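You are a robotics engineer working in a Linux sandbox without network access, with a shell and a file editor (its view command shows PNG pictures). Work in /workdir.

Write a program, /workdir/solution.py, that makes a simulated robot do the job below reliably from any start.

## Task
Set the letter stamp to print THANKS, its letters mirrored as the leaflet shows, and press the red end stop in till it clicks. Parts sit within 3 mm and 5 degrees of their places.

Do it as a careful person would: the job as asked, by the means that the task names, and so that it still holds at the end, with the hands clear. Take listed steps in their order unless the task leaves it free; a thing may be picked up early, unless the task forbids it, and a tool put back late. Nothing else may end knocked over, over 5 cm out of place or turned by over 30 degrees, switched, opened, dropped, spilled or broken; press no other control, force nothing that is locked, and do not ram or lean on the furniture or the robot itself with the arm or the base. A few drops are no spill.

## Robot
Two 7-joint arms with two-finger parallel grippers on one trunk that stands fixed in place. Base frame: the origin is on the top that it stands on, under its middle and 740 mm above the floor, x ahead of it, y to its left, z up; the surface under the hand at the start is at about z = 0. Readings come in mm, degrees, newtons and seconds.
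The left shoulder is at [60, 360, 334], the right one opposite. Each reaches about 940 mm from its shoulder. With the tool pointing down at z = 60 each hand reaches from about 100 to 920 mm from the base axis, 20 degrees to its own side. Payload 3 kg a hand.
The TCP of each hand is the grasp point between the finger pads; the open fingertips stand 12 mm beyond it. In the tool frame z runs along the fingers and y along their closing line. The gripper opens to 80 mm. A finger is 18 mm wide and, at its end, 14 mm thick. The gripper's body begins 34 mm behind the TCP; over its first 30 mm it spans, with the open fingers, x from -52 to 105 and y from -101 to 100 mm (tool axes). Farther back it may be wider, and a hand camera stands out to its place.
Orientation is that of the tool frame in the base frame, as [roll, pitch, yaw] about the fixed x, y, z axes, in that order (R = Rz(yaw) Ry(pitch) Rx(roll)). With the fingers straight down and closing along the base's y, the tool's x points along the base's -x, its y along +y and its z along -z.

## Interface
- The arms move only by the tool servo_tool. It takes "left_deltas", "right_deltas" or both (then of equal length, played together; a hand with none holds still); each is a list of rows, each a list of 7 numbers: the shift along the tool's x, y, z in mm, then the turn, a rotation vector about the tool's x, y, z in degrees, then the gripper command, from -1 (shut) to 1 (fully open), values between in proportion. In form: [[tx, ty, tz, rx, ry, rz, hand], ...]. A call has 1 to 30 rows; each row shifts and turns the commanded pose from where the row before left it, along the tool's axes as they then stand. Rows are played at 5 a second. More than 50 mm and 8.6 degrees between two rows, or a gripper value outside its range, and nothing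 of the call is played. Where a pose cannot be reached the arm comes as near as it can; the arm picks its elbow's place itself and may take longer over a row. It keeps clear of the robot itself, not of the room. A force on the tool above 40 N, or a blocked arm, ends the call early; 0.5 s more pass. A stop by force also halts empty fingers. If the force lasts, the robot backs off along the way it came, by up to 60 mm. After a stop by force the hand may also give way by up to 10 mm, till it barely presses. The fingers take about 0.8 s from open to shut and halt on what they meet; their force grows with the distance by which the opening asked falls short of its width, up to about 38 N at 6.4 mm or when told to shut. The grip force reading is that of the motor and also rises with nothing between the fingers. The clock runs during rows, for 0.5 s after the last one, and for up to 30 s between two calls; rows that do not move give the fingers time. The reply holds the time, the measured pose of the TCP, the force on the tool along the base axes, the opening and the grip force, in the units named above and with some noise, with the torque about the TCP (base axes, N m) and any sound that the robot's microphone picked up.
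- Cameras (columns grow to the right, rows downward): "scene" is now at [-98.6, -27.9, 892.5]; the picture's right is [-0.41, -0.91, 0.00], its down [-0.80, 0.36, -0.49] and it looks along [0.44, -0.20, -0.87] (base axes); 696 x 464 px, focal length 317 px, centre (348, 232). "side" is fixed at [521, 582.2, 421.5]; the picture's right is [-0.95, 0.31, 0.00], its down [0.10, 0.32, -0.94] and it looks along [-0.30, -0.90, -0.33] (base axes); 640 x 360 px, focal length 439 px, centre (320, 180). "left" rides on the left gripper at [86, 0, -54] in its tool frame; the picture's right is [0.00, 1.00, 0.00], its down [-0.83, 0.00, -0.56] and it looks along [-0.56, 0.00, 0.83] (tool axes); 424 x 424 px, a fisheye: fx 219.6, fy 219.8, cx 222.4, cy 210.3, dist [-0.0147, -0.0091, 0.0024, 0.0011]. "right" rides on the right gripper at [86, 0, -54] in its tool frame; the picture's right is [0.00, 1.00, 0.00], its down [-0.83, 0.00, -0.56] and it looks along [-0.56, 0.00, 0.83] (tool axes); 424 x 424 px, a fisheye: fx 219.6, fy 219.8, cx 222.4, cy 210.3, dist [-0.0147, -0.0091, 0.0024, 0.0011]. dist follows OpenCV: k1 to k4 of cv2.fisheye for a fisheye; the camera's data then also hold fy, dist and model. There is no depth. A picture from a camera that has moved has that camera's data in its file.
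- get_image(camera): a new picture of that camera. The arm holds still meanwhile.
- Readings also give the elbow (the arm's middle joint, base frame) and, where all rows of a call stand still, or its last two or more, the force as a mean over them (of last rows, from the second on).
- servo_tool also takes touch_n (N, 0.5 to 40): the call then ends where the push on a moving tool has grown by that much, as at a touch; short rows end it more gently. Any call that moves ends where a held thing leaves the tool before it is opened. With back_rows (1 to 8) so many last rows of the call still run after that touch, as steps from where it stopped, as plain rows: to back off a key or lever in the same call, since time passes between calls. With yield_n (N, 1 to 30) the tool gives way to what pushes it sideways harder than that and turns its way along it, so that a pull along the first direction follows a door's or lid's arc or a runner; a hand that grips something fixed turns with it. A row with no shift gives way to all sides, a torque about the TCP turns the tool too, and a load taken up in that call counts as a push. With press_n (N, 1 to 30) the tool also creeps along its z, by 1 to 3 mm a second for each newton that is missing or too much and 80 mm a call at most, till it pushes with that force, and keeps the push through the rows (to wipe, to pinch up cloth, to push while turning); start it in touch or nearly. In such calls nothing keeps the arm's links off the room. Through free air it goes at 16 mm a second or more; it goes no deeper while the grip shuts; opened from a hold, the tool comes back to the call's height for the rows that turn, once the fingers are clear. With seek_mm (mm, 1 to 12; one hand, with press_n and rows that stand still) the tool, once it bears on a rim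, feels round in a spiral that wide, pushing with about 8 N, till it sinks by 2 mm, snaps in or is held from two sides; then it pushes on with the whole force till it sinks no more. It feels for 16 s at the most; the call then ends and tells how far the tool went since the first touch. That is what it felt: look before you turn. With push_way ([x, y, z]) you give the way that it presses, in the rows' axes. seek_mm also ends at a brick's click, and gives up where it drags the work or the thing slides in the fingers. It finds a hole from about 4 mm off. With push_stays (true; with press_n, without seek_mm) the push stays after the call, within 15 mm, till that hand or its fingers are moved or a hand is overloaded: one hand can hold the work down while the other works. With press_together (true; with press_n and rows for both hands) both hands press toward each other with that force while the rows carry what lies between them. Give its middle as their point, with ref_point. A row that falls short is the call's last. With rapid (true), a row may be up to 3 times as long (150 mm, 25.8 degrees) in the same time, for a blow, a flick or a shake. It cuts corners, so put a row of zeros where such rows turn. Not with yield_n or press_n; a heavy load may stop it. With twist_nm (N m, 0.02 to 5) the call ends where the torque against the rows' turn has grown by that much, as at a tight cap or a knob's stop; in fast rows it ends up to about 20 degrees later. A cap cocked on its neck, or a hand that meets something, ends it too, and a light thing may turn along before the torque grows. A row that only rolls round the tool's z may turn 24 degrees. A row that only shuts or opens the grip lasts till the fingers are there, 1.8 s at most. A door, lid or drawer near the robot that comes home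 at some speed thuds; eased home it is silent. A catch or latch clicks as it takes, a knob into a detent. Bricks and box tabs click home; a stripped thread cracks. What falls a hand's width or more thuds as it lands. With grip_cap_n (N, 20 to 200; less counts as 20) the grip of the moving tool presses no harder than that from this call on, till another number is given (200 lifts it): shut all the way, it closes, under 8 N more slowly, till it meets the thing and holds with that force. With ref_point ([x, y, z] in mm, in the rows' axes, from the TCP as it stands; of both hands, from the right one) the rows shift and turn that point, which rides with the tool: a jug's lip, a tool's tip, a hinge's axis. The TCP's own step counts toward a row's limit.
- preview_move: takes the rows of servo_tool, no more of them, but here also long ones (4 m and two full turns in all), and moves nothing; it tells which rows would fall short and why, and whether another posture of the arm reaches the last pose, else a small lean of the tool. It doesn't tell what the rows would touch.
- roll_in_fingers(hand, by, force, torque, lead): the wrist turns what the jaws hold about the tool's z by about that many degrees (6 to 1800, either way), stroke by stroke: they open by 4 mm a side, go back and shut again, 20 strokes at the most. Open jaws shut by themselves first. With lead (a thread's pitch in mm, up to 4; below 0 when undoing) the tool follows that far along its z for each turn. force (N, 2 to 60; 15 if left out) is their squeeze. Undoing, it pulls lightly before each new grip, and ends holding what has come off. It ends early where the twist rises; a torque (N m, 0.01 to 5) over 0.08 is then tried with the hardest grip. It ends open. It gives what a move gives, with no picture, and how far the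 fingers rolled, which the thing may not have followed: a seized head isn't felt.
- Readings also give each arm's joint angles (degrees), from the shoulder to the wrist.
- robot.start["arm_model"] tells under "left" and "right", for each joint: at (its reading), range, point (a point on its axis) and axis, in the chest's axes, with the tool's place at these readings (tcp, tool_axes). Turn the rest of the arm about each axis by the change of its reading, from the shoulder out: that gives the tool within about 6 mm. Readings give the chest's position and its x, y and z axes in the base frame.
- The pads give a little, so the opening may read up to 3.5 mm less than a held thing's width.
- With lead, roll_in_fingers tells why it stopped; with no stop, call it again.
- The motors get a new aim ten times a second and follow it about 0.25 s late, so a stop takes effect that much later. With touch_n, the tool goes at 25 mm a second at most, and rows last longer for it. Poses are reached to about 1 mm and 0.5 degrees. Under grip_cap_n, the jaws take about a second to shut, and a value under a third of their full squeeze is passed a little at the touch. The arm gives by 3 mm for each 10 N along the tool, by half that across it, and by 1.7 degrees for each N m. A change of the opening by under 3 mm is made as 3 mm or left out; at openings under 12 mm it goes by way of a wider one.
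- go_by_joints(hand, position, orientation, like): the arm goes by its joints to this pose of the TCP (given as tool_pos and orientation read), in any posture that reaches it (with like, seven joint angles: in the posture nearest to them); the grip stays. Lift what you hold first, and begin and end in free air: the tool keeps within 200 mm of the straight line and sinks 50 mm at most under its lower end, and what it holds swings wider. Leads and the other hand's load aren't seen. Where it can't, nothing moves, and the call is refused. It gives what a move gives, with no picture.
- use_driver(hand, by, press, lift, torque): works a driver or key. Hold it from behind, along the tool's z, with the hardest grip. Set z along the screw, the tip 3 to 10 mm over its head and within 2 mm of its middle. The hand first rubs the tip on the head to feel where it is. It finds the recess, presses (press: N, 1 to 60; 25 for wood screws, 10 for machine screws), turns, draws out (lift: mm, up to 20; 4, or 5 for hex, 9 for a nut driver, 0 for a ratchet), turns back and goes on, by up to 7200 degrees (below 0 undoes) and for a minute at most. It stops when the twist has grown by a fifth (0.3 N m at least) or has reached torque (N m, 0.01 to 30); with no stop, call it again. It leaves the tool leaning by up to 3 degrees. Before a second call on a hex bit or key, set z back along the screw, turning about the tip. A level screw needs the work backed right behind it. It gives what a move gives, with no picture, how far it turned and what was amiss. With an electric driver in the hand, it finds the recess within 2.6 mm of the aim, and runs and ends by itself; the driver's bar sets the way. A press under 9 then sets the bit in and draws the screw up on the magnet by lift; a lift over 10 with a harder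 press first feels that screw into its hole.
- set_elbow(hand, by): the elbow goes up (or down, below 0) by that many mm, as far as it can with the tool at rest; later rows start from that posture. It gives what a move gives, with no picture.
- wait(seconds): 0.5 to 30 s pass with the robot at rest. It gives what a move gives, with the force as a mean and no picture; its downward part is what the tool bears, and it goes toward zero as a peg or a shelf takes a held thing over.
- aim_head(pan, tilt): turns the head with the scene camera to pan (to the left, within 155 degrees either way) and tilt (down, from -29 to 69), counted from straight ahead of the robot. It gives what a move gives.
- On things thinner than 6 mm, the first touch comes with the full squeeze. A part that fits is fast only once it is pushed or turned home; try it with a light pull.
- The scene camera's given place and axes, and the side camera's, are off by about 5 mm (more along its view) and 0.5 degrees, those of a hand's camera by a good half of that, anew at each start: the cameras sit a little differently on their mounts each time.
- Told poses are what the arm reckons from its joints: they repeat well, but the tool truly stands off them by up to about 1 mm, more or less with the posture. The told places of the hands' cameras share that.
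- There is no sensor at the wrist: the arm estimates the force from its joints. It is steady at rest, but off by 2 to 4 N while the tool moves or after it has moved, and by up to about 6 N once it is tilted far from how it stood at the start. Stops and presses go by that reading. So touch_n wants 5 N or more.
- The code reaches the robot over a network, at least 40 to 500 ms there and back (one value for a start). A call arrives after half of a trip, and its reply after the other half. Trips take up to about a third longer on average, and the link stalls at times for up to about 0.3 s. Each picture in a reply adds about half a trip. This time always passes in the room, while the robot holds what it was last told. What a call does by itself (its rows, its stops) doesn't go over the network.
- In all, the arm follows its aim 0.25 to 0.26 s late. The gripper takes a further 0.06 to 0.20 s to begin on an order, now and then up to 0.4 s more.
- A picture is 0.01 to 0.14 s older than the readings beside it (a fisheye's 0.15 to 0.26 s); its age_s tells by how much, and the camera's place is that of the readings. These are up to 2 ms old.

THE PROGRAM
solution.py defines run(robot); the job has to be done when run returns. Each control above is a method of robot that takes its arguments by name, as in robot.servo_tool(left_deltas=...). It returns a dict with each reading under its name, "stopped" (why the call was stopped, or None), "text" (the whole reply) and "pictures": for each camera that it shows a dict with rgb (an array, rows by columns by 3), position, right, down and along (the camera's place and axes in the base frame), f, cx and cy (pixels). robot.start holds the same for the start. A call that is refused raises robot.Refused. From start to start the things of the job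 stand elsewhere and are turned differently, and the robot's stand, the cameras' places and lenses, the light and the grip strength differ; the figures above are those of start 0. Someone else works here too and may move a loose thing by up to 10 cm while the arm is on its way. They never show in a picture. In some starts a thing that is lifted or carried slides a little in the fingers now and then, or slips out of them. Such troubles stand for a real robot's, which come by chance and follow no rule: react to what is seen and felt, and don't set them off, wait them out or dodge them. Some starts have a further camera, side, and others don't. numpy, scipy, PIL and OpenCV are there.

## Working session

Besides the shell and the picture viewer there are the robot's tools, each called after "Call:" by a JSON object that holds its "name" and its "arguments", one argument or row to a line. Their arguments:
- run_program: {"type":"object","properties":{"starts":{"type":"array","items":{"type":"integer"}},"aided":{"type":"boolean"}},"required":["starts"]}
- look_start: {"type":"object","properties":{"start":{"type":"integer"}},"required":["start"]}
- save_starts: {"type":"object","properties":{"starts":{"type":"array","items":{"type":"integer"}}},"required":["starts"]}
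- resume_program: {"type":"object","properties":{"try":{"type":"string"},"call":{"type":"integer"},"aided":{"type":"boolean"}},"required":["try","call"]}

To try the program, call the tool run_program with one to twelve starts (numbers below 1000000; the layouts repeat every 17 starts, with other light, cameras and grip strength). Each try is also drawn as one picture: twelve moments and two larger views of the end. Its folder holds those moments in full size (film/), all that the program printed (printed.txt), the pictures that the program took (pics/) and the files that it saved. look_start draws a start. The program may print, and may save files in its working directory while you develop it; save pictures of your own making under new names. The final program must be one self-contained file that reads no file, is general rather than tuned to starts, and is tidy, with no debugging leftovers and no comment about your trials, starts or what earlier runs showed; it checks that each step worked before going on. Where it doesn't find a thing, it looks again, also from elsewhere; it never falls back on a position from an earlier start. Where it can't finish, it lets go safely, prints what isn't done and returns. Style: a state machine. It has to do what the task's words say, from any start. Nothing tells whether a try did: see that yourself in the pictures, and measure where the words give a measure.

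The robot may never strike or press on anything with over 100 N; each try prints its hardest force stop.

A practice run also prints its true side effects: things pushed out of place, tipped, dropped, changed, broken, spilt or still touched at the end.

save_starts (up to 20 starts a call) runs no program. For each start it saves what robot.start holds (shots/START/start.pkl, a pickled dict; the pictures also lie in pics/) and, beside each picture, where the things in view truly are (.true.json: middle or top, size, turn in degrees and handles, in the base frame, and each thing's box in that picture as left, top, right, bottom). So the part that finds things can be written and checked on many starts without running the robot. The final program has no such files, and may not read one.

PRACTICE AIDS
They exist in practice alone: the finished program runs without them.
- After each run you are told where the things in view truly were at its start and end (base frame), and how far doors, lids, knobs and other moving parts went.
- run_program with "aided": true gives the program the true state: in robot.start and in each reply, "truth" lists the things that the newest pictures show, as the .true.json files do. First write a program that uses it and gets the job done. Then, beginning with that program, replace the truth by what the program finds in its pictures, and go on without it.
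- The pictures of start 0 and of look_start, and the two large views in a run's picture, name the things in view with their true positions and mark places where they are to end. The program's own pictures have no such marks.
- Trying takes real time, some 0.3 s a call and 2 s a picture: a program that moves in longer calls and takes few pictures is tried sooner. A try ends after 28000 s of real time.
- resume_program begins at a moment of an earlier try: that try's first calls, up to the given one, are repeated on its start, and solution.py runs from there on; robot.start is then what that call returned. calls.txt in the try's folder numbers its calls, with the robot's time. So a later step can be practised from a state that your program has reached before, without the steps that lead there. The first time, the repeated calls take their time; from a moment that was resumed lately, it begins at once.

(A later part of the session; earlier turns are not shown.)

```bash
cd /workdir && cat src/45_find.py src/50_arm.py
```

```text
# ---------------------------------------------------------------- finding things

def find_mount(picture, gap):
    """Where the camera sits on the hand, from where it sees the dark pads on the white fingers."""
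    edges = []
    for way in (1, -1):
        inner, outer = way * (gap / 2 + 2.5), way * (gap / 2 + 9.27)
        corners = [(9, inner, 9.27), (9, outer, 9.27), (9, outer, -4.66), (-10.1, outer, -4.66),
                   (-10.1, inner, -4.66)]
        edges += [outline(corners[:3][::-way], (1, 0, 0), LIGHTER, 1.0, closed=False),
                  outline(corners[2:][::-way], (0, 0, -1), LIGHTER, 1.0, closed=False)]
    edges = carry_edges(inverse(CAMERA_MOUNT), np.concatenate(edges))
    view, slack = View(picture, np.eye(4)), (3, 3, 5, 0.1, 0.1, 0.3)
    guess, _ = max((view.fit(shift(*offset), edges, slack, (7, 4, 2))
                    for offset in lattice((0, -5, 5), (0, -5, 5), (0, -5, 5))),
                   key=lambda fitted: fitted[1])
    error, share = view.fit(shift(*guess[:3, 3]), edges, slack)
    return CAMERA_MOUNT @ inverse(error), share


def find_pattern(views, tint, inside, outside, area, yaws, cell=4.0):
    """The level pose at which the points `inside` have a tint and those `outside` have not.

    Returns the pose, within the x and y ranges of `area`, and a score of up to 1.
    """
    margin = int(np.linalg.norm(outside[:, :2], axis=1).max() / cell) + 2
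    xs, ys = (np.arange(low - margin * cell, high + margin * cell, cell) for low, high in area)
    layers = {}
    for z in {*inside[:, 2], *outside[:, 2]}:
        points = lattice(xs, ys, [z]).reshape(len(xs), len(ys), 3)
        seen = np.array([view.shows(points) for view in views])
        tints = np.array([view.sample(view.pixels(points), tint(view)) for view in views])
        layers[z] = ((tints - 0.5) * seen).sum(0) / np.maximum(seen.sum(0), 1)

    def mean_at(points, yaw):
        total = 0
        for (i, j, _), z in zip(np.round(carry(turn("z", yaw), points) / cell).astype(int),
                                points[:, 2]):
            total = total + layers[z][margin + i:i - margin, margin + j:j - margin]
        return total / len(points)

    scores = np.array([mean_at(inside, yaw) - mean_at(outside, yaw) for yaw in yaws])
    k, i, j = np.unravel_index(cv2.GaussianBlur(scores, (3, 3), 0).argmax(), scores.shape)
    return level(xs[margin + i], ys[margin + j], yaws[k]), scores[k, i, j]


def fit_holder(view, stamp, slack, reaches, blockers=()):
    """Fit the stamp's frame to the outline of the holder's rim; also tells how well it agrees."""
    edges = outline(HOLDER.corners()[[1, 5, 7, 3]], (0, 0, 1), LESS_RED, 2.5)
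    placed = carry_edges(stamp, edges)
    averted = ((view.eye - placed[:, 0]) * placed[:, 2]).sum(1) < 0
    seen = view.shows(placed[:, 0], blockers)
    return view.fit(stamp, edges[averted & seen], slack, reaches)


def find_holder(views, area):
    """The stamp's frame, roughly and but for a half turn, with a score."""
    inside = lattice(span(-80, 80, 10), (-16, 0, 16), [RIM])
    outside = np.concatenate([lattice(span(-80, 80, 16), (-30, 30), [RIM]),
                              lattice((-93, 93), span(-16, 16, 6), [RIM])])
    return find_pattern(views, lambda view: view.brown, inside, outside, area, np.arange(0, 180, 5))


def orient_holder(view, stamp):
    """Of the frame and its half turn, the one that has the dark peg hole where it belongs."""
    def brightness(pose):
        spots = lattice(PEG_HOLE + span(-3, 3, 1), span(-3, 3, 1), [SLOT_FLOOR])
        return np.percentile(view.sample(view.pixels(carry(pose, spots)), view.light), 25)

    return min(stamp, stamp @ turn("z", 180), key=brightness)


def find_leaflet(views, stamp):
    """The leaflet's frame, from the two brown pictures along its lower edge, with a score."""
    inside = np.concatenate([lattice(span(16, 188, 14), (34, 50, 66), [0]),
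                             lattice(span(-172, -24, 14), (50, 66), [0]),
                             lattice(span(-80, -24, 14), [34], [0])])
    outside = np.concatenate([lattice(span(10, 190, 15), (18, 82), [0]),
                              lattice(span(-180, -130, 12), [18], [0]),
                              lattice((-194, -187, -8, 2, 200, 206), (34, 50, 66), [0])])
    corners = carry(stamp, lattice((-260, 260), (70, 320), [0]))[:, :2]
    return find_pattern(views, lambda view: view.warm, carry(SHEET, inside), carry(SHEET, outside),
                        list(zip(corners.min(0), corners.max(0))),
                        heading_of(stamp) + np.arange(-35, 35.1, 1.25))


def find_spots(view, stamp, blockers, cell=3.0):
    """Middles of the wooden or red patches on the table below the camera."""
    reach = 1.25 * view.eye[2]
    steps = np.arange(-reach, reach, cell)
    points = lattice(view.eye[0] + steps, view.eye[1] + steps, [HALF_HEIGHT])
    points = points.reshape(len(steps), len(steps), 3)
    tint = view.sample(view.pixels(points), view.warm)
    warm = tint > 0
    tint[warm] *= (view.shows(farther(view.eye, points[warm]), blockers)
                   & (WORK_AREA.moved(stamp).distance(points[warm]) < 0))
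    tint = cv2.GaussianBlur(cv2.morphologyEx(tint, cv2.MORPH_CLOSE, np.ones((3, 3))), (0, 0), 2.6)
    spots = points[(tint == cv2.dilate(tint, np.ones((9, 9)))) & (tint > 0.3)]
    return spots[np.linalg.norm(spots[:, :2] - view.eye[:2], axis=1) < reach - 25]


def farther(eye, points):
    """Where the lines of sight through some points meet the table."""
    return eye + (points - eye) * (eye[2] / np.maximum(eye[2] - points[..., 2:], 1))


GLYPH_SCALE, GLYPH_MIDDLE = 8, 160
GLYPH_MAPS = {letter: cv2.fillPoly(np.zeros((2 * GLYPH_MIDDLE + 1,) * 2, np.uint8),
                                   [np.int32(np.round(ring * GLYPH_SCALE + GLYPH_MIDDLE))
                                    for ring in rings], 1) for letter, rings in GLYPHS.items()}


def draw_face(part, eye, points):
    """How light a block's face is along lines of sight, and which of them meet the face."""
    rays = points - eye
    dark = np.zeros(len(points), bool)
    for z in (TYPE_FACE, (TYPE_FACE + TYPE_FOOT) / 2, TYPE_FOOT):
        hits = eye[:2] + rays[:, :2] * (z - eye[2]) / np.minimum(rays[:, 2:], -1e-3)
        cells = np.clip(hits * GLYPH_SCALE + GLYPH_MIDDLE + 0.5, 0, 2 * GLYPH_MIDDLE).astype(int)
        dark |= GLYPH_MAPS[part.name][cells[:, 1], cells[:, 0]] > 0
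    return ~dark, dark | (np.abs(hits) < part.body.half[:2] - 1.2).all(1)


def draw_shape(part, eye, points):
    """The hue that a part shows along lines of sight, and which of them pass near it."""
    beyond = eye + 2 * (points - eye)
    body, extra, near = (box.hides(eye, beyond) for box in (
        part.body, part.extra, part.bounds.moved(np.eye(4), 8 if part.name == STOP else 3)))
    if part.name == STOP:
        return body | extra, near
    rubber = extra & (~body | (eye[2] > WOOD_TOP))
    return np.where(rubber, 0.8, -1.0 * body) * draw_face(part, eye, points)[0], near


Match = namedtuple("Match", "score part pose")


def recognise(view, guesses, shifts, blockers=(), by_face=True):
    """Compare the picture with drawings of parts in poses near one another, each at many shifts.

    A block is told by its face or by its shape, the stop by its shape. Returns the best match
    for each guess, best first; the score is the correlation.
    """
    is_stop = guesses[0][0].name == STOP
    by_face = by_face and not is_stop
    image, draw = ((view.light, draw_face) if by_face else
                   (view.crimson if is_stop else view.hue, draw_shape))
    middle = np.mean([carry(pose, (0, 0, TYPE_FOOT * by_face)) for _, pose in guesses], 0)
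    way = unit(middle - view.eye)
    right = unit(np.cross(view.camera[:3, 1], way))
    steps = np.linspace(-1, 1, 41) * (18 if by_face else 27)
    grid = middle + lattice(steps, steps) @ [right, np.cross(way, right)]
    values = view.sample(view.pixels(grid + shifts[:, None]), image)
    values -= values.mean(1, keepdims=True)
    seen = view.shows(grid, blockers) if by_face else view.shows(farther(view.eye, grid), blockers)
    blur = 1.1 * np.linalg.norm(middle - view.eye) / view.focal[0] / (steps[1] - steps[0])
    drawings, masks, shares = [], [], []
    for part, pose in guesses:
        back = inverse(pose)
        drawing, mask = draw(part, carry(back, view.eye), carry(back, grid))
        needed = mask if by_face else drawing != 0
        shares.append(seen[needed].sum() / max(60, needed.sum()))
        drawing = cv2.GaussianBlur(np.float32(drawing).reshape(41, 41), (0, 0), blur).ravel()
        mask = mask & seen
        drawings.append((drawing - drawing[mask].sum() / max(1, mask.sum())) * mask)
        masks.append(mask)
    drawings, masks = np.float32(drawings).T, np.float32(masks).T
    spread = values ** 2 @ masks - (values @ masks) ** 2 / np.maximum(masks.sum(0), 1)
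    scores = values @ drawings / np.sqrt(np.maximum(spread, 0) * (drawings ** 2).sum(0) + 1)
    scores *= np.clip(np.array(shares) / 0.75, 0, 1)
    matches = [Match(float(column.max()), part, shift(*shifts[column.argmax()]) @ pose)
               for (part, pose), column in zip(guesses, scores.T)]
    return sorted(matches, key=lambda match: -match.score)


def part_edges(part, eye):
    """The edges that a part shows to an eye, which is given in its own frame."""
    edges = silhouette(part.body, eye, LESS_RED if part.name == STOP else ANYTHING)
    beside = edges[:, 0] + edges[:, 2]
    if part.name == STOP:
        edges[:, 0] -= 0.2 * edges[:, 2]  # they are rounded
        return edges[~part.extra.moved(np.eye(4), 1.0).hides(eye, 2 * beside - eye)]
    edges = [edges[edges[:, 0, 2] < WOOD_TOP - 1]]
    seam = outline(part.body.corners()[[1, 5, 7, 3]], (0, 0, 1), LESS_YELLOW, 1.5)
    facing = (unit(eye - seam[:, 0]) * seam[:, 2]).sum(1) > 0.25
    seam[:, 2] = 0, 0, 1
    edges.append(seam[facing])
    if unit(eye - (0, 0, TYPE_FACE))[2] > 0.25:
        letter = np.concatenate([outline(np.insert(ring, 2, TYPE_FACE, 1), (0, 0, 1), LIGHTER, 1.2)
                                 for ring in GLYPHS[part.name]])
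        letter[((eye - letter[:, 0]) * letter[:, 2]).sum(1) > 0, 0, 2] = TYPE_FOOT
        edges.append(letter[draw_face(part, eye, letter[:, 0] + 1.2 * letter[:, 2])[0]])
    return np.concatenate(edges)


def fit_part(view, part, pose, axes, slack, reaches, blockers=()):
    """Fit a part's pose to the picture's edges, moving it along and about `axes` by `slack`.

    Also tells the share of its edges that agree.
    """
    pivot = axes.copy()
    pivot[:3, 3] = pose[:3, 3]
    edges = carry_edges(pose, part_edges(part, carry(inverse(pose), view.eye)))
    edges = edges[view.shows(edges[:, 0], blockers)]
    fitted, share = view.fit(pivot, carry_edges(inverse(pivot), edges), slack, reaches)
    return fitted @ inverse(pivot) @ pose, share


def refine(view, match, axes, slack, blockers=(), by_face=True):
    """A match fitted to the picture's edges and scored anew."""
    pixel = np.linalg.norm(match.pose[:3, 3] - view.eye) / view.focal[0]
    reaches = (np.clip(1.6 / pixel, 1.5, 3.5), 2, 1.5, 1.5)
    pose, _ = fit_part(view, match.part, match.pose, axes, slack, reaches, blockers)
    return recognise(view, [(match.part, pose)], np.zeros((1, 3)), blockers, by_face)[0]


def find_hold(view, part, tool, hold):
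    """The tool's pose in the frame of the part that it holds, allowing for a slide; or None."""
    expected = tool @ inverse(hold)
    here = shift(*expected[:3, 3])
    fits = [fit_part(view, part, shift(*tool[:3, :3] @ slide) @ here @ spin(tool[:3, 1] * angle)
                     @ inverse(here) @ expected, tool, (2, 0.3, 2, 0.5, 1, 0.5), (5, 3, 1.5, 1.5))
            for angle in (0, -9, 9) for slide in lattice((0, -4, 4), [0], (0, -4, 4, 8))]
    pose, share = max(fits, key=lambda fit: fit[1] - np.dot(apart(fit[0], expected), (0.015, 0.03)))
    return inverse(pose) @ tool if share > 0.6 else None


# ---------------------------------------------------------------- moving

OUT_OF_REACH = "its aim is out of reach"


class Arm:
    """One arm with its gripper and camera."""

    def __init__(self, robot, readings, side):
        self.robot, self.readings, self.side = robot, readings, side
        self.aim = self.tool
        self.grip = 1.0
        self.mount = CAMERA_MOUNT
        self.heard = ""
        self.shunned = []  # tool poses that have proved of no use

    def _read(self, name):
        return np.array(self.readings[f"{self.side}_{name}"], float)

    @property
    def tool(self):
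        pose = shift(*self._read("tool_pos"))
        pose[:3, :3] = Rotation.from_euler("xyz", self._read("orientation"), True).as_matrix()
        return pose

    @property
    def joints(self):
        return self._read("joint angles")

    @property
    def gap(self):
        return float(self._read("finger_gap"))

    @property
    def force(self):
        return self._read("ft_force")

    @property
    def holding(self):
        return self.grip == -1 and self.gap > 8

    def shuns(self, tool):
        return any(np.less(apart(tool, pose), (60, 8)).all() for pose in self.shunned)

    def _note(self, reply):
        self.readings.update(reply)
        self.heard += str(reply.get("heard", ""))
        return reply["stopped"]

    def _play(self, poses, rest=0, touch=None):
        """Lead the tool through poses, one to a row."""
        steps = [inverse(a) @ b for a, b in zip([self.aim, *poses], poses)] + [np.eye(4)] * rest
        rows = [[*map(float, [*step[:3, 3], *rotation_vector(step)]), self.grip] for step in steps]
        options = {f"{self.side}_deltas": rows, **({"touch_n": touch} if touch else {})}
        try:
            reply = self.robot.servo_tool(**options)
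        except self.robot.Refused as refusal:
            raise Setback(f"the {self.side} arm was refused a move: {refusal}")
        stopped = self._note(reply)
        start, self.aim = self.aim, self.tool if stopped else poses[-1]
        if stopped and "on the row's line" in stopped:
            way = poses[-1][:3, 3] - start[:3, 3]
            share = (self.tool[:3, 3] - start[:3, 3]) @ way / max(way @ way, 1e-6)
            self.aim = between(start, poses[-1], share)
        elif "out of reach" in reply["text"]:
            self.aim = self.tool
            if np.greater(apart(self.tool, poses[-1]), (2.5, 2)).any():
                self.shunned.append(poses[-1])
                stopped = stopped or OUT_OF_REACH
        return stopped

    def move(self, target, speed=100.0, touch=None, rest=0):
        """Go straight to a pose. Returns None, or why the arm stopped on the way."""
        length, angle = apart(self.aim, target)
        count = int(np.clip(np.ceil(max(5 * length / speed, angle / 6)), 1, 30 - rest))
        return self._play([between(self.aim, target, (k + 1) / count) for k in range(count)],
                          rest, touch)

    def go(self, target, **options):
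        """A move that is to meet nothing."""
        stopped = self.move(target, **options)
        if stopped:
            raise Setback(f"the {self.side} arm was stopped: {stopped}")

    def take_bearings(self):
        """In free air, reckon from the measured pose if it has strayed from the commanded one."""
        distance, angle = apart(self.aim, self.tool)
        if distance > 1.0 or angle > 1.0:
            self.aim = self.tool

    def open_to(self, gap):
        grip = float(np.clip(gap / 40 - 1, -1, 1))
        if grip != self.grip:
            self.grip = grip
            self._play([self.aim])

    def swing(self, joints):
        """Go to a posture by the joints, in pieces short enough to keep to the straight way.

        Tells whether the arm got there.
        """
        start = self.joints
        count = int(np.ceil((np.abs(joints - start) / [45, 35, 60, 45, 90, 60, 150]).max()))
        postures = np.linspace(start, joints, count + 1)
        for before, after in zip(postures, postures[1:]):
            tool = link_frames(self.side, after)[6]
            angles = Rotation.from_matrix(tool[:3, :3]).as_euler("xyz", True)
            try:
                stopped = self._note(self.robot.go_by_joints(
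                    hand=self.side, position=tool[:3, 3].tolist(), orientation=angles.tolist(),
                    like=after.tolist()))
                self.aim = self.tool if stopped else tool
            except self.robot.Refused:
                stopped = self._play(link_frames(self.side, np.linspace(before, after, 30))[:, 6])
            if stopped not in (None, OUT_OF_REACH):
                raise Setback(f"the {self.side} arm was stopped: {stopped}")
            if np.greater(apart(self.tool, tool), (6, 5)).any():
                self.aim = self.tool
                return False
        return True

    def picture(self):
        return self.robot.get_image(camera=self.side)["pictures"][self.side]

    def look(self):
        self.move(self.aim)
        screens = [box.moved(self.tool, 0.7) for box in HAND_BODY[:2] + fingers(self.gap + 2)]
        return View(self.picture(), self.tool @ self.mount, screens)


class Hands:
    """Both arms, of which one works at a time, and the ways that they take."""

    def __init__(self, robot, scene):
        readings = dict(robot.start)
        self.scene = scene
        self.arms = {side: Arm(robot, readings, side) for side in SIDES}
        self.working = self.arms["left"]

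    def other(self, arm):
        return self.arms[SIDES[arm.side == "left"]]

    def travel(self, arm, posture, load=()):
        """Take a free way to a posture, with the boxes `load` given in the tool's frame."""
        space = Space(arm.side, self.scene.obstacles(), self.other(arm).joints)
        for margin in (15, 28, 8):
            route = space.route(arm.joints, posture, hand_points(arm.gap, load), margin)
            if route is not None and all(arm.swing(waypoint) for waypoint in route):
                return
        arm.shunned.append(link_frames(arm.side, posture)[6])
        raise Setback(f"the {arm.side} arm has no free way")

    def work_with(self, side):
        """Make one arm the working one, and have the other wait out of its way."""
        idle = self.other(self.arms[side])
        if apart(idle.tool, link_frames(idle.side, PARKED)[6])[0] > 20:
            self.working = idle
            self.travel(idle, PARKED)
        self.working = self.arms[side]

    def go_to_any(self, tools, below=0.0):
        """Bring a hand to the easiest of some poses; `below` it the way has to be free too."""
        room_known = self.scene.bench is not None
        for arm in [self.working, self.other(self.working)] if room_known else [self.arms["left"]]:
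            idle = PARKED if room_known else self.other(arm).joints
            space, options = Space(arm.side, self.scene.obstacles(), idle), []
            points = hand_points(arm.gap)
            for rank, tool in enumerate(tools):
                room = min(space.hand_room(tool, points)[0], carry(tool, points)[:, 2].min())
                if room > 12 and not arm.shuns(tool):
                    found = space.posture([tool, shift(z=-below) @ tool], arm.joints)
                    options += [(found[1] + 12 * rank, found[0], tool)] if found else []
            if options:
                _, posture, tool = min(options, key=lambda option: option[0])
                if room_known:
                    self.work_with(arm.side)
                self.working = arm
                self.travel(arm, posture)
                return tool
        return None

    def look_from(self, eye, headings=(180, 150, 210, 120, 240, 90, 270, 0), tilts=(15, 30)):
        """A view from a point, or None if no camera gets there."""
        tools = [shift(*eye) @ downward(heading, tilt) @ shift(*-CAMERA_MOUNT[:3, 3])
                 for tilt in tilts for heading in headings]
        return None if self.go_to_any(tools) is None else self.working.look()
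```

```bash
cd /workdir && cat src/60_scene.py src/70_plan.py
```

```text
# ---------------------------------------------------------------- what is where

ON_LEVEL = (2, 2, 0, 0, 0, 6)  # slack of a part that rests on something level
SURE, LIKELY = 0.85, 0.72  # correlations from which a match is believed, alone and with a reason


def level_shifts(reach, step):
    return lattice(span(-reach, reach, step), span(-reach, reach, step), [0])


def is_red(view, point):
    return view.sample(view.pixels(point + level_shifts(4, 4)), view.crimson).mean() > 0.5


class Scene:
    """What is known of the table and of the things on it."""

    def __init__(self):
        self.bench = None  # the stamp's frame, turned so that y leads away from the robot
        self.stamp = None
        self.leaflet = None
        self.parts = {name: Part(name) for name in WIDTHS}
        self.row = []  # the parts that are set, in their order
        self.strays = []  # points at which something lies that has not been made out

    def fixtures(self, pad=2.0):
        return ([box.moved(self.bench, pad) for box in (HOLDER, *CRADLE, PEG_PLATE)]
                + [box.moved(self.leaflet, 4 * pad) for box in LEAFLET])

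    def obstacles(self, without=()):
        boxes = [] if self.bench is None else [box.moved(self.bench) for box in ROOM]
        if self.leaflet is None:
            return boxes + [Box((400, 1500), (-1500, 1500), (0, 275)),
                            Box((150, 1500), (-1500, 1500), (0, 140))]
        boxes += [part.bounds.moved(part.pose, 2.0) for part in self.parts.values()
                  if part.pose is not None and part not in without]
        boxes += [Box((-16, 16), (-16, 16), (0, 26), shift(x, y), 6) for x, y, _ in self.strays]
        return boxes + self.fixtures()

    def blockers(self, without=None):
        """What may stand between a camera and a part that is off the table."""
        return [part.bounds.moved(part.pose) for part in self.row if part is not without]

    def in_slot(self, pose):
        x, y, z = carry(inverse(self.stamp), pose[:3, 3])
        return abs(x) < ROW_END and abs(y) < 4 and RIM - 4 < z < RIM + 14

    def off_place(self, part):
        """A part's pose in the frame of its place."""
        return inverse(self.stamp @ part.place()) @ part.pose

    def slack(self):
        """How far the last part of the row stands short of its place."""
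        return max(0.0, -self.off_place(self.row[-1])[0, 3]) if self.row else 0.0

    def on_table(self):
        return [part for part in self.parts.values()
                if part.pose is not None and part.pose[2, 3] < 25]

    def follow_stamp(self, view, blockers=()):
        """Fit the stamp, which has some play in its cradle, anew; tells if it was made out."""
        for slack, reaches in ((1, (4, 2.5, 1.5)), (4, (9, 6, 4, 2.5, 1.5))):
            stamp, share = fit_holder(view, self.stamp, (slack, slack, 0.4, 0, 0, 0.3 * slack),
                                      reaches, [*self.blockers(), *blockers])
            if share > 0.65:
                stamp = level(*stamp[:2, 3], heading_of(stamp))
                for part in self.parts.values():
                    if part.pose is not None and self.in_slot(part.pose):
                        part.pose = stamp @ inverse(self.stamp) @ part.pose
                self.stamp = stamp
                return True
        return False

    def notice(self, view):
        """Take in what a picture shows on the table."""
        fixtures = self.fixtures()
        spots = find_spots(view, self.bench, fixtures)

        def in_plain_view(point):
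            around = point + lattice((-14, 14), (-14, 14), [0])
            return (np.linalg.norm(point[:2] - view.eye[:2]) < view.eye[2]
                    and view.shows(farther(view.eye, around), fixtures).all())

        def near(point, points):
            return any(np.linalg.norm(point[:2] - other[:2]) < 24 for other in points)

        for part in self.on_table():
            if in_plain_view(part.pose[:3, 3]) and not near(part.pose[:3, 3], spots):
                part.pose = None
        for spot in spots:
            there = [part for part in self.on_table() if near(spot, [part.pose[:3, 3]])]
            if any(1.2 * part.seen_from < np.linalg.norm(spot - view.eye) for part in there):
                continue
            match = self.identify(view, spot)
            if match is None:
                for part in there:
                    self.find_again(view, part)
            elif match.part not in self.row:
                for part in self.on_table():
                    if apart(part.pose, match.pose)[0] < 14:
                        part.pose = None
                match.part.seen(match.pose, view.eye)
        self.strays = [stray for stray in self.strays
                       if not in_plain_view(stray) and not near(stray, spots)] + list(spots)
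        known = [part.pose[:3, 3] for part in self.on_table()]
        self.strays = [stray for stray in self.strays if not near(stray, known)]

    def identify(self, view, spot):
        """The upright block at a spot, or the stop in any rest; None if neither is made out.

        The stop's rests look alike from the side, so it is judged from above alone.
        """
        if not is_red(view, spot):
            guesses = [(part, level(*spot[:2], yaw, HALF_HEIGHT))
                       for part in self.parts.values() if part.name != STOP
                       for yaw in range(0, 360 // len(part.twins), 10)]
        elif unit(view.eye - spot)[2] > 0.85:
            stop = self.parts[STOP]
            guesses = [(stop, stop.resting(level(*spot[:2], yaw) @ rest))
                       for rest in FALLEN for yaw in range(0, 360, 10)]
        else:
            return None
        fixtures = self.fixtures()
        matches = recognise(view, guesses, level_shifts(9, 1.5), fixtures)
        best = max((refine(view, match, np.eye(4), ON_LEVEL, fixtures) for match in matches[:4]
                    if match.score >= matches[0].score - 0.1), key=lambda match: match.score)
        rival = max((match.score for match in matches if match.part is not best.part), default=1)
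        return best if best.score > min(SURE, max(LIKELY, rival + 0.12)) else None

    def find_again(self, view, part):
        """Look for a part about where and how it is thought to rest."""
        if part.name == STOP and self.in_slot(part.pose):
            if is_red(view, carry(part.pose, (0, 0, HALF_HEIGHT))):
                part.seen(part.pose, view.eye)
            return
        blockers = self.blockers(part) + (self.fixtures() if part.pose[2, 3] < 25 else [])
        by_face = part.name != STOP and unit(carry(inverse(part.pose), view.eye))[2] > 0.45
        here = shift(*part.pose[:3, 3])
        guesses = [(part, here @ turn("z", yaw) @ inverse(here) @ part.pose)
                   for yaw in range(-15, 16, 5)]
        match = recognise(view, guesses, level_shifts(6, 1.0), blockers, by_face)[0]
        match = refine(view, match, np.eye(4), ON_LEVEL, blockers, by_face)
        if match.score > (LIKELY if by_face else SURE):
            part.seen(match.pose, view.eye)

    def find_in_slot(self, view, part):
        """Look for a part at its place in the slot, or a little short of it."""
        place, blockers = self.stamp @ part.place(), self.blockers(part)
        if part.name == STOP:
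            return place if is_red(view, carry(place, (0, 0, HALF_HEIGHT + 2))) else None
        shifts = lattice(span(-12, 3, 1), [0], [0]) @ place[:3, :3].T
        guesses = [(part, place @ turn("z", yaw)) for yaw in range(0, 360 // len(part.twins), 180)]
        best = max((refine(view, match, place, (2, 0.5, 1, 1, 1, 1), blockers)
                    for match in recognise(view, guesses, shifts, blockers)),
                   key=lambda match: match.score + 0.01 * (apart(match.pose, place)[1] < 90))
        return best.pose if best.score > LIKELY else None


# ---------------------------------------------------------------- planning

# hold: the tool's pose in the part's frame. width: of the part between the fingers.
Grip = namedtuple("Grip", "hold width cost")
# A tool pose at a part, the fingers' opening, a clear pose above it and the arm's posture there.
Station = namedtuple("Station", "tool opening hover posture cost")
# pose: the part's, as it is picked. rest: its pose on the table afterwards; None for the slot.
Plan = namedtuple("Plan", "part pose side grip pick put rest")

PAD_CLEARANCE = 2.0
TURN_OVER_TILTS = ((48, -32), (-32, 48))


def padded_at(point, heading, tilt):
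    """The tool pose that has the middle of the pads at a point."""
    return shift(*point) @ downward(heading, tilt) @ shift(*-PAD_MIDDLE)


def pad_reach(tilt):
    """How far a pad stands out from its middle, sideways and downward."""
    return carry(turn("y", tilt), PAD_CORNERS - PAD_MIDDLE).max(0)[[0, 2]]


def setting_grips(part):
    """Grips that leave the pads above the rim and clear of the neighbour as a part is set."""
    if part.name == STOP:
        options = [(0, tilt, abs(tilt - 72)) for tilt in (62, 72, 80, 90)]
    else:
        options = [(heading, tilt, 5 * abs(tilt) - 3 * min(tilt, 0))
                   for heading in (0, 180) for tilt in (0, 12, 24, 36, -12, -24)]
    for heading, tilt, cost in options:
        sideways, down = pad_reach(tilt)
        x = min(0, part.width / 2 - PAD_CLEARANCE - sideways)
        z = 7 if part.name == STOP else RIM - SLOT_FLOOR - HALF_HEIGHT + PAD_CLEARANCE + down
        yield Grip(padded_at((x, 0, z), heading, tilt), 2 * HALF_DEPTH, cost)


def shifting_grips(part, pose):
    """Grips to move a part on the table, or to turn it over toward a better rest.

    Each comes with the hand's tilt at letting go and with the tilt at which the part would rest.
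    """
    centre = pose[:3, 3]
    flat = pose[:3, np.abs(pose[2, :3]).argmin()]
    yaw = np.degrees(np.arctan2(flat[1], flat[0]))
    floor = carry(pose, part.corners)[:, 2].min()
    floor = RIM if SLOT_FLOOR - 3 < floor < RIM else floor
    top = carry(pose, part.body.corners())[:, 2].max()
    needed = part.turns_needed(pose)
    for step in range(0, 360, 15):
        heading, skew = yaw + step, abs((step + 45) % 90 - 45)
        across = carry(turn("z", -heading), carry(pose, part.corners) - centre)[:, 1]
        width = 2 * np.abs(across).max()
        for tilt in (0, 10, 20, 30, 40, 53, -18, -32):
            height = max(top - 4, floor + PAD_CLEARANCE + pad_reach(tilt)[1])
            tool = padded_at((*centre[:2], height), heading, tilt)
            cost = 300 * (needed > 0) + abs(tilt) + (40 + skew) * (skew > 0 or width > 30)
            yield Grip(inverse(pose) @ tool, width, cost), tilt, tilt
        for tilt, last in TURN_OVER_TILTS if skew == 0 and width < 31 else ():
            way = np.sign(last - tilt)
            turned = part.resting(downward(0, tilt + 90 * way) @ inverse(downward(heading, tilt))
                                  @ pose)
            if part.turns_needed(turned) < needed:
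                aside = way * max(0, PAD_CLEARANCE + 1 + pad_reach(last)[1] - turned[2, 3])
                height = max(centre[2], floor + PAD_CLEARANCE + pad_reach(tilt)[1])
                point = carry(level(*centre[:2], heading), (aside, 0, height))
                yield (Grip(inverse(pose) @ padded_at(point, heading, tilt), width, 0),
                       last, tilt + 90 * way)


class Planner:
    """Chooses the arm, the grip and the poses that take one part nearer to its place."""

    CHANGE_OF_ARM = 80
    # Ways up from a part, as (toward the camera's side, up), in the order of preference.
    WAYS_UP = ((0, 100), (0, 65), (-50, 75), (50, 75), (0, 40), (-60, 45), (60, 45))
    SLOT_LIFT = 45

    def __init__(self, hands, part, absent=None, tight=False):
        self.scene, self.arms, self.part = hands.scene, hands.arms, part
        self.sides = sorted(SIDES, key=lambda side: side != hands.working.side)
        self.near = {side: hands.arms[side].joints for side in SIDES}
        obstacles = self.scene.obstacles(without=(part, absent))
        self.spaces = {side: Space(side, obstacles, PARKED, tight) for side in SIDES}

    def station(self, side, pose, grip, near, leeway=0.0):
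        """How an arm comes to a grip on the part in a pose, or None if it cannot."""
        space, tool = self.spaces[side], pose @ grip.hold
        in_slot = self.scene.in_slot(pose)
        for play in (11, 6):
            points = HAND_SKIN if in_slot else hand_points(grip.width + play)
            room = space.hand_room(tool, points)[0] + leeway
            if room > 0:
                break
        if room <= 0 or carry(tool, points)[:, 2].min() < 1 or not space.posture([tool], near):
            return None
        load = carry(inverse(grip.hold), self.part.bounds.skin(8))
        forward = np.cross((0, 0, 1), tool[:3, 1])
        for rank, (out, up) in enumerate([(0, self.SLOT_LIFT)] if in_slot else self.WAYS_UP):
            tools = [shift(*share * (out * forward + (0, 0, up))) @ tool
                     for share in (1, 0.75, 0.5, 0.25)]
            rooms = space.hand_room(tools, np.vstack([points, load]) if out else points) + leeway
            found = (rooms.min() > 0 and rooms[0] > 5
                     and not any(map(self.arms[side].shuns, (tool, tools[0])))
                     and space.posture([*tools[::2], tool], near))
            if found:
                cost = found[1] + 25 * rank + 12 * max(0, 4 - room) + 15 * (11 - play)
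                return Station(tool, grip.width + play, tools[0], found[0], cost)
        return None

    def direct(self, pose, any_will_do=False):
        """The cheapest plan that sets the part with one grip, from a pose."""
        if self.part.turns_needed(pose):
            return None
        goal = self.scene.stamp @ self.part.place()
        options = [(grip.cost + self.CHANGE_OF_ARM * self.sides.index(side), side, grip, twin)
                   for side in self.sides for grip in setting_grips(self.part)
                   for twin in self.part.twins]
        best, least = None, np.inf
        for cost, side, grip, twin in sorted(options, key=lambda option: option[0]):
            if best and (any_will_do or cost + 100 > least):
                break
            pick = self.station(side, pose @ twin, grip, self.near[side])
            put = pick and self.station(side, goal, grip, pick.posture)
            if put and cost + pick.cost + put.cost < least:
                best = Plan(self.part, pose @ twin, side, grip, pick, put, None)
                least = cost + pick.cost + put.cost
        return best

    def free_spots(self, start, count=10):
        """Roomy spots on the table, near a point and near the stamp, best first."""
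        points = carry(self.scene.bench, lattice(span(-280, 280, 20), span(-220, 200, 20), [12]))
        room = np.min([box.distance(points) for box in self.spaces[self.sides[0]].all_boxes], 0)
        cost = (0.4 * np.linalg.norm(points - start, axis=1) - 3 * np.minimum(room, 90)
                + 0.6 * np.linalg.norm(points - self.scene.bench[:3, 3], axis=1))
        spots = []
        for k in np.argsort(cost):
            if room[k] > 35 and all(np.linalg.norm(points[k] - spot) > 55 for spot in spots):
                spots.append(points[k])
        return spots[:count]

    def places(self, side, grip, tilt, resting_tilt, start, near):
        """Stations at which a held part can be set down, each with how it will then rest."""
        back = inverse(grip.hold)
        for x, y, _ in self.free_spots(start):
            found = []
            for heading in range(0, 360, 30):
                leaning, rest = (downward(heading, angle) @ back for angle in (tilt, resting_tilt))
                leaning[:2, 3] = rest[:2, 3] = x, y
                put = self.station(side, self.part.resting(leaning), grip, near)
                found += [(put, self.part.resting(rest))] if put else []
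            yield from sorted(found, key=lambda option: option[0].cost)

    def leads_on(self, rest):
        """Whether the part could be set, or turned over further, from a pose."""
        if not self.part.turns_needed(rest):
            return self.direct(rest, any_will_do=True) is not None
        return any(self.station(side, rest, grip, PARKED) for side in self.sides
                   for grip, tilt, resting_tilt in shifting_grips(self.part, rest)
                   if tilt != resting_tilt)

    def by_way_of_table(self, away_from=None):
        """A plan that sets the part down where, or how, it can be gripped better."""
        pose, options = self.part.pose, []
        for grip, *tilts in sorted(shifting_grips(self.part, pose), key=lambda o: o[0].cost):
            if len(options) >= 6:
                break
            for side in self.sides:
                pick = self.station(side, pose, grip, self.near[side])
                cost = grip.cost + self.CHANGE_OF_ARM * self.sides.index(side)
                options += [(cost + pick.cost, side, grip, tilts, pick)] if pick else []
        for _, side, grip, tilts, pick in sorted(options, key=lambda option: option[0]):
            places = self.places(side, grip, *tilts, pose[:3, 3], pick.posture)
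            places = (place for place in places if away_from is None
                      or np.linalg.norm(place[1][:3, 3] - away_from) > 130)
            for put, rest in itertools.islice(places, 30):
                if self.leads_on(rest):
                    return Plan(self.part, pose, side, grip, pick, put, rest)
        return None

    def plan(self):
        return self.direct(self.part.pose) or self.by_way_of_table()


def plan_for(hands, part):
    """A plan for a part, or else one that clears away another part of the word that hems it in."""
    plan = Planner(hands, part).plan()
    others = [other for other in hands.scene.on_table()
              if other is not part and other.name in (*WORD, STOP)]
    for other in sorted(others, key=lambda other: apart(other.pose, part.pose)[0])[:3]:
        if plan is None and Planner(hands, part, absent=other).plan():
            plan = Planner(hands, other).by_way_of_table(away_from=part.pose[:3, 3])
    return plan or Planner(hands, part, tight=True).plan()
```

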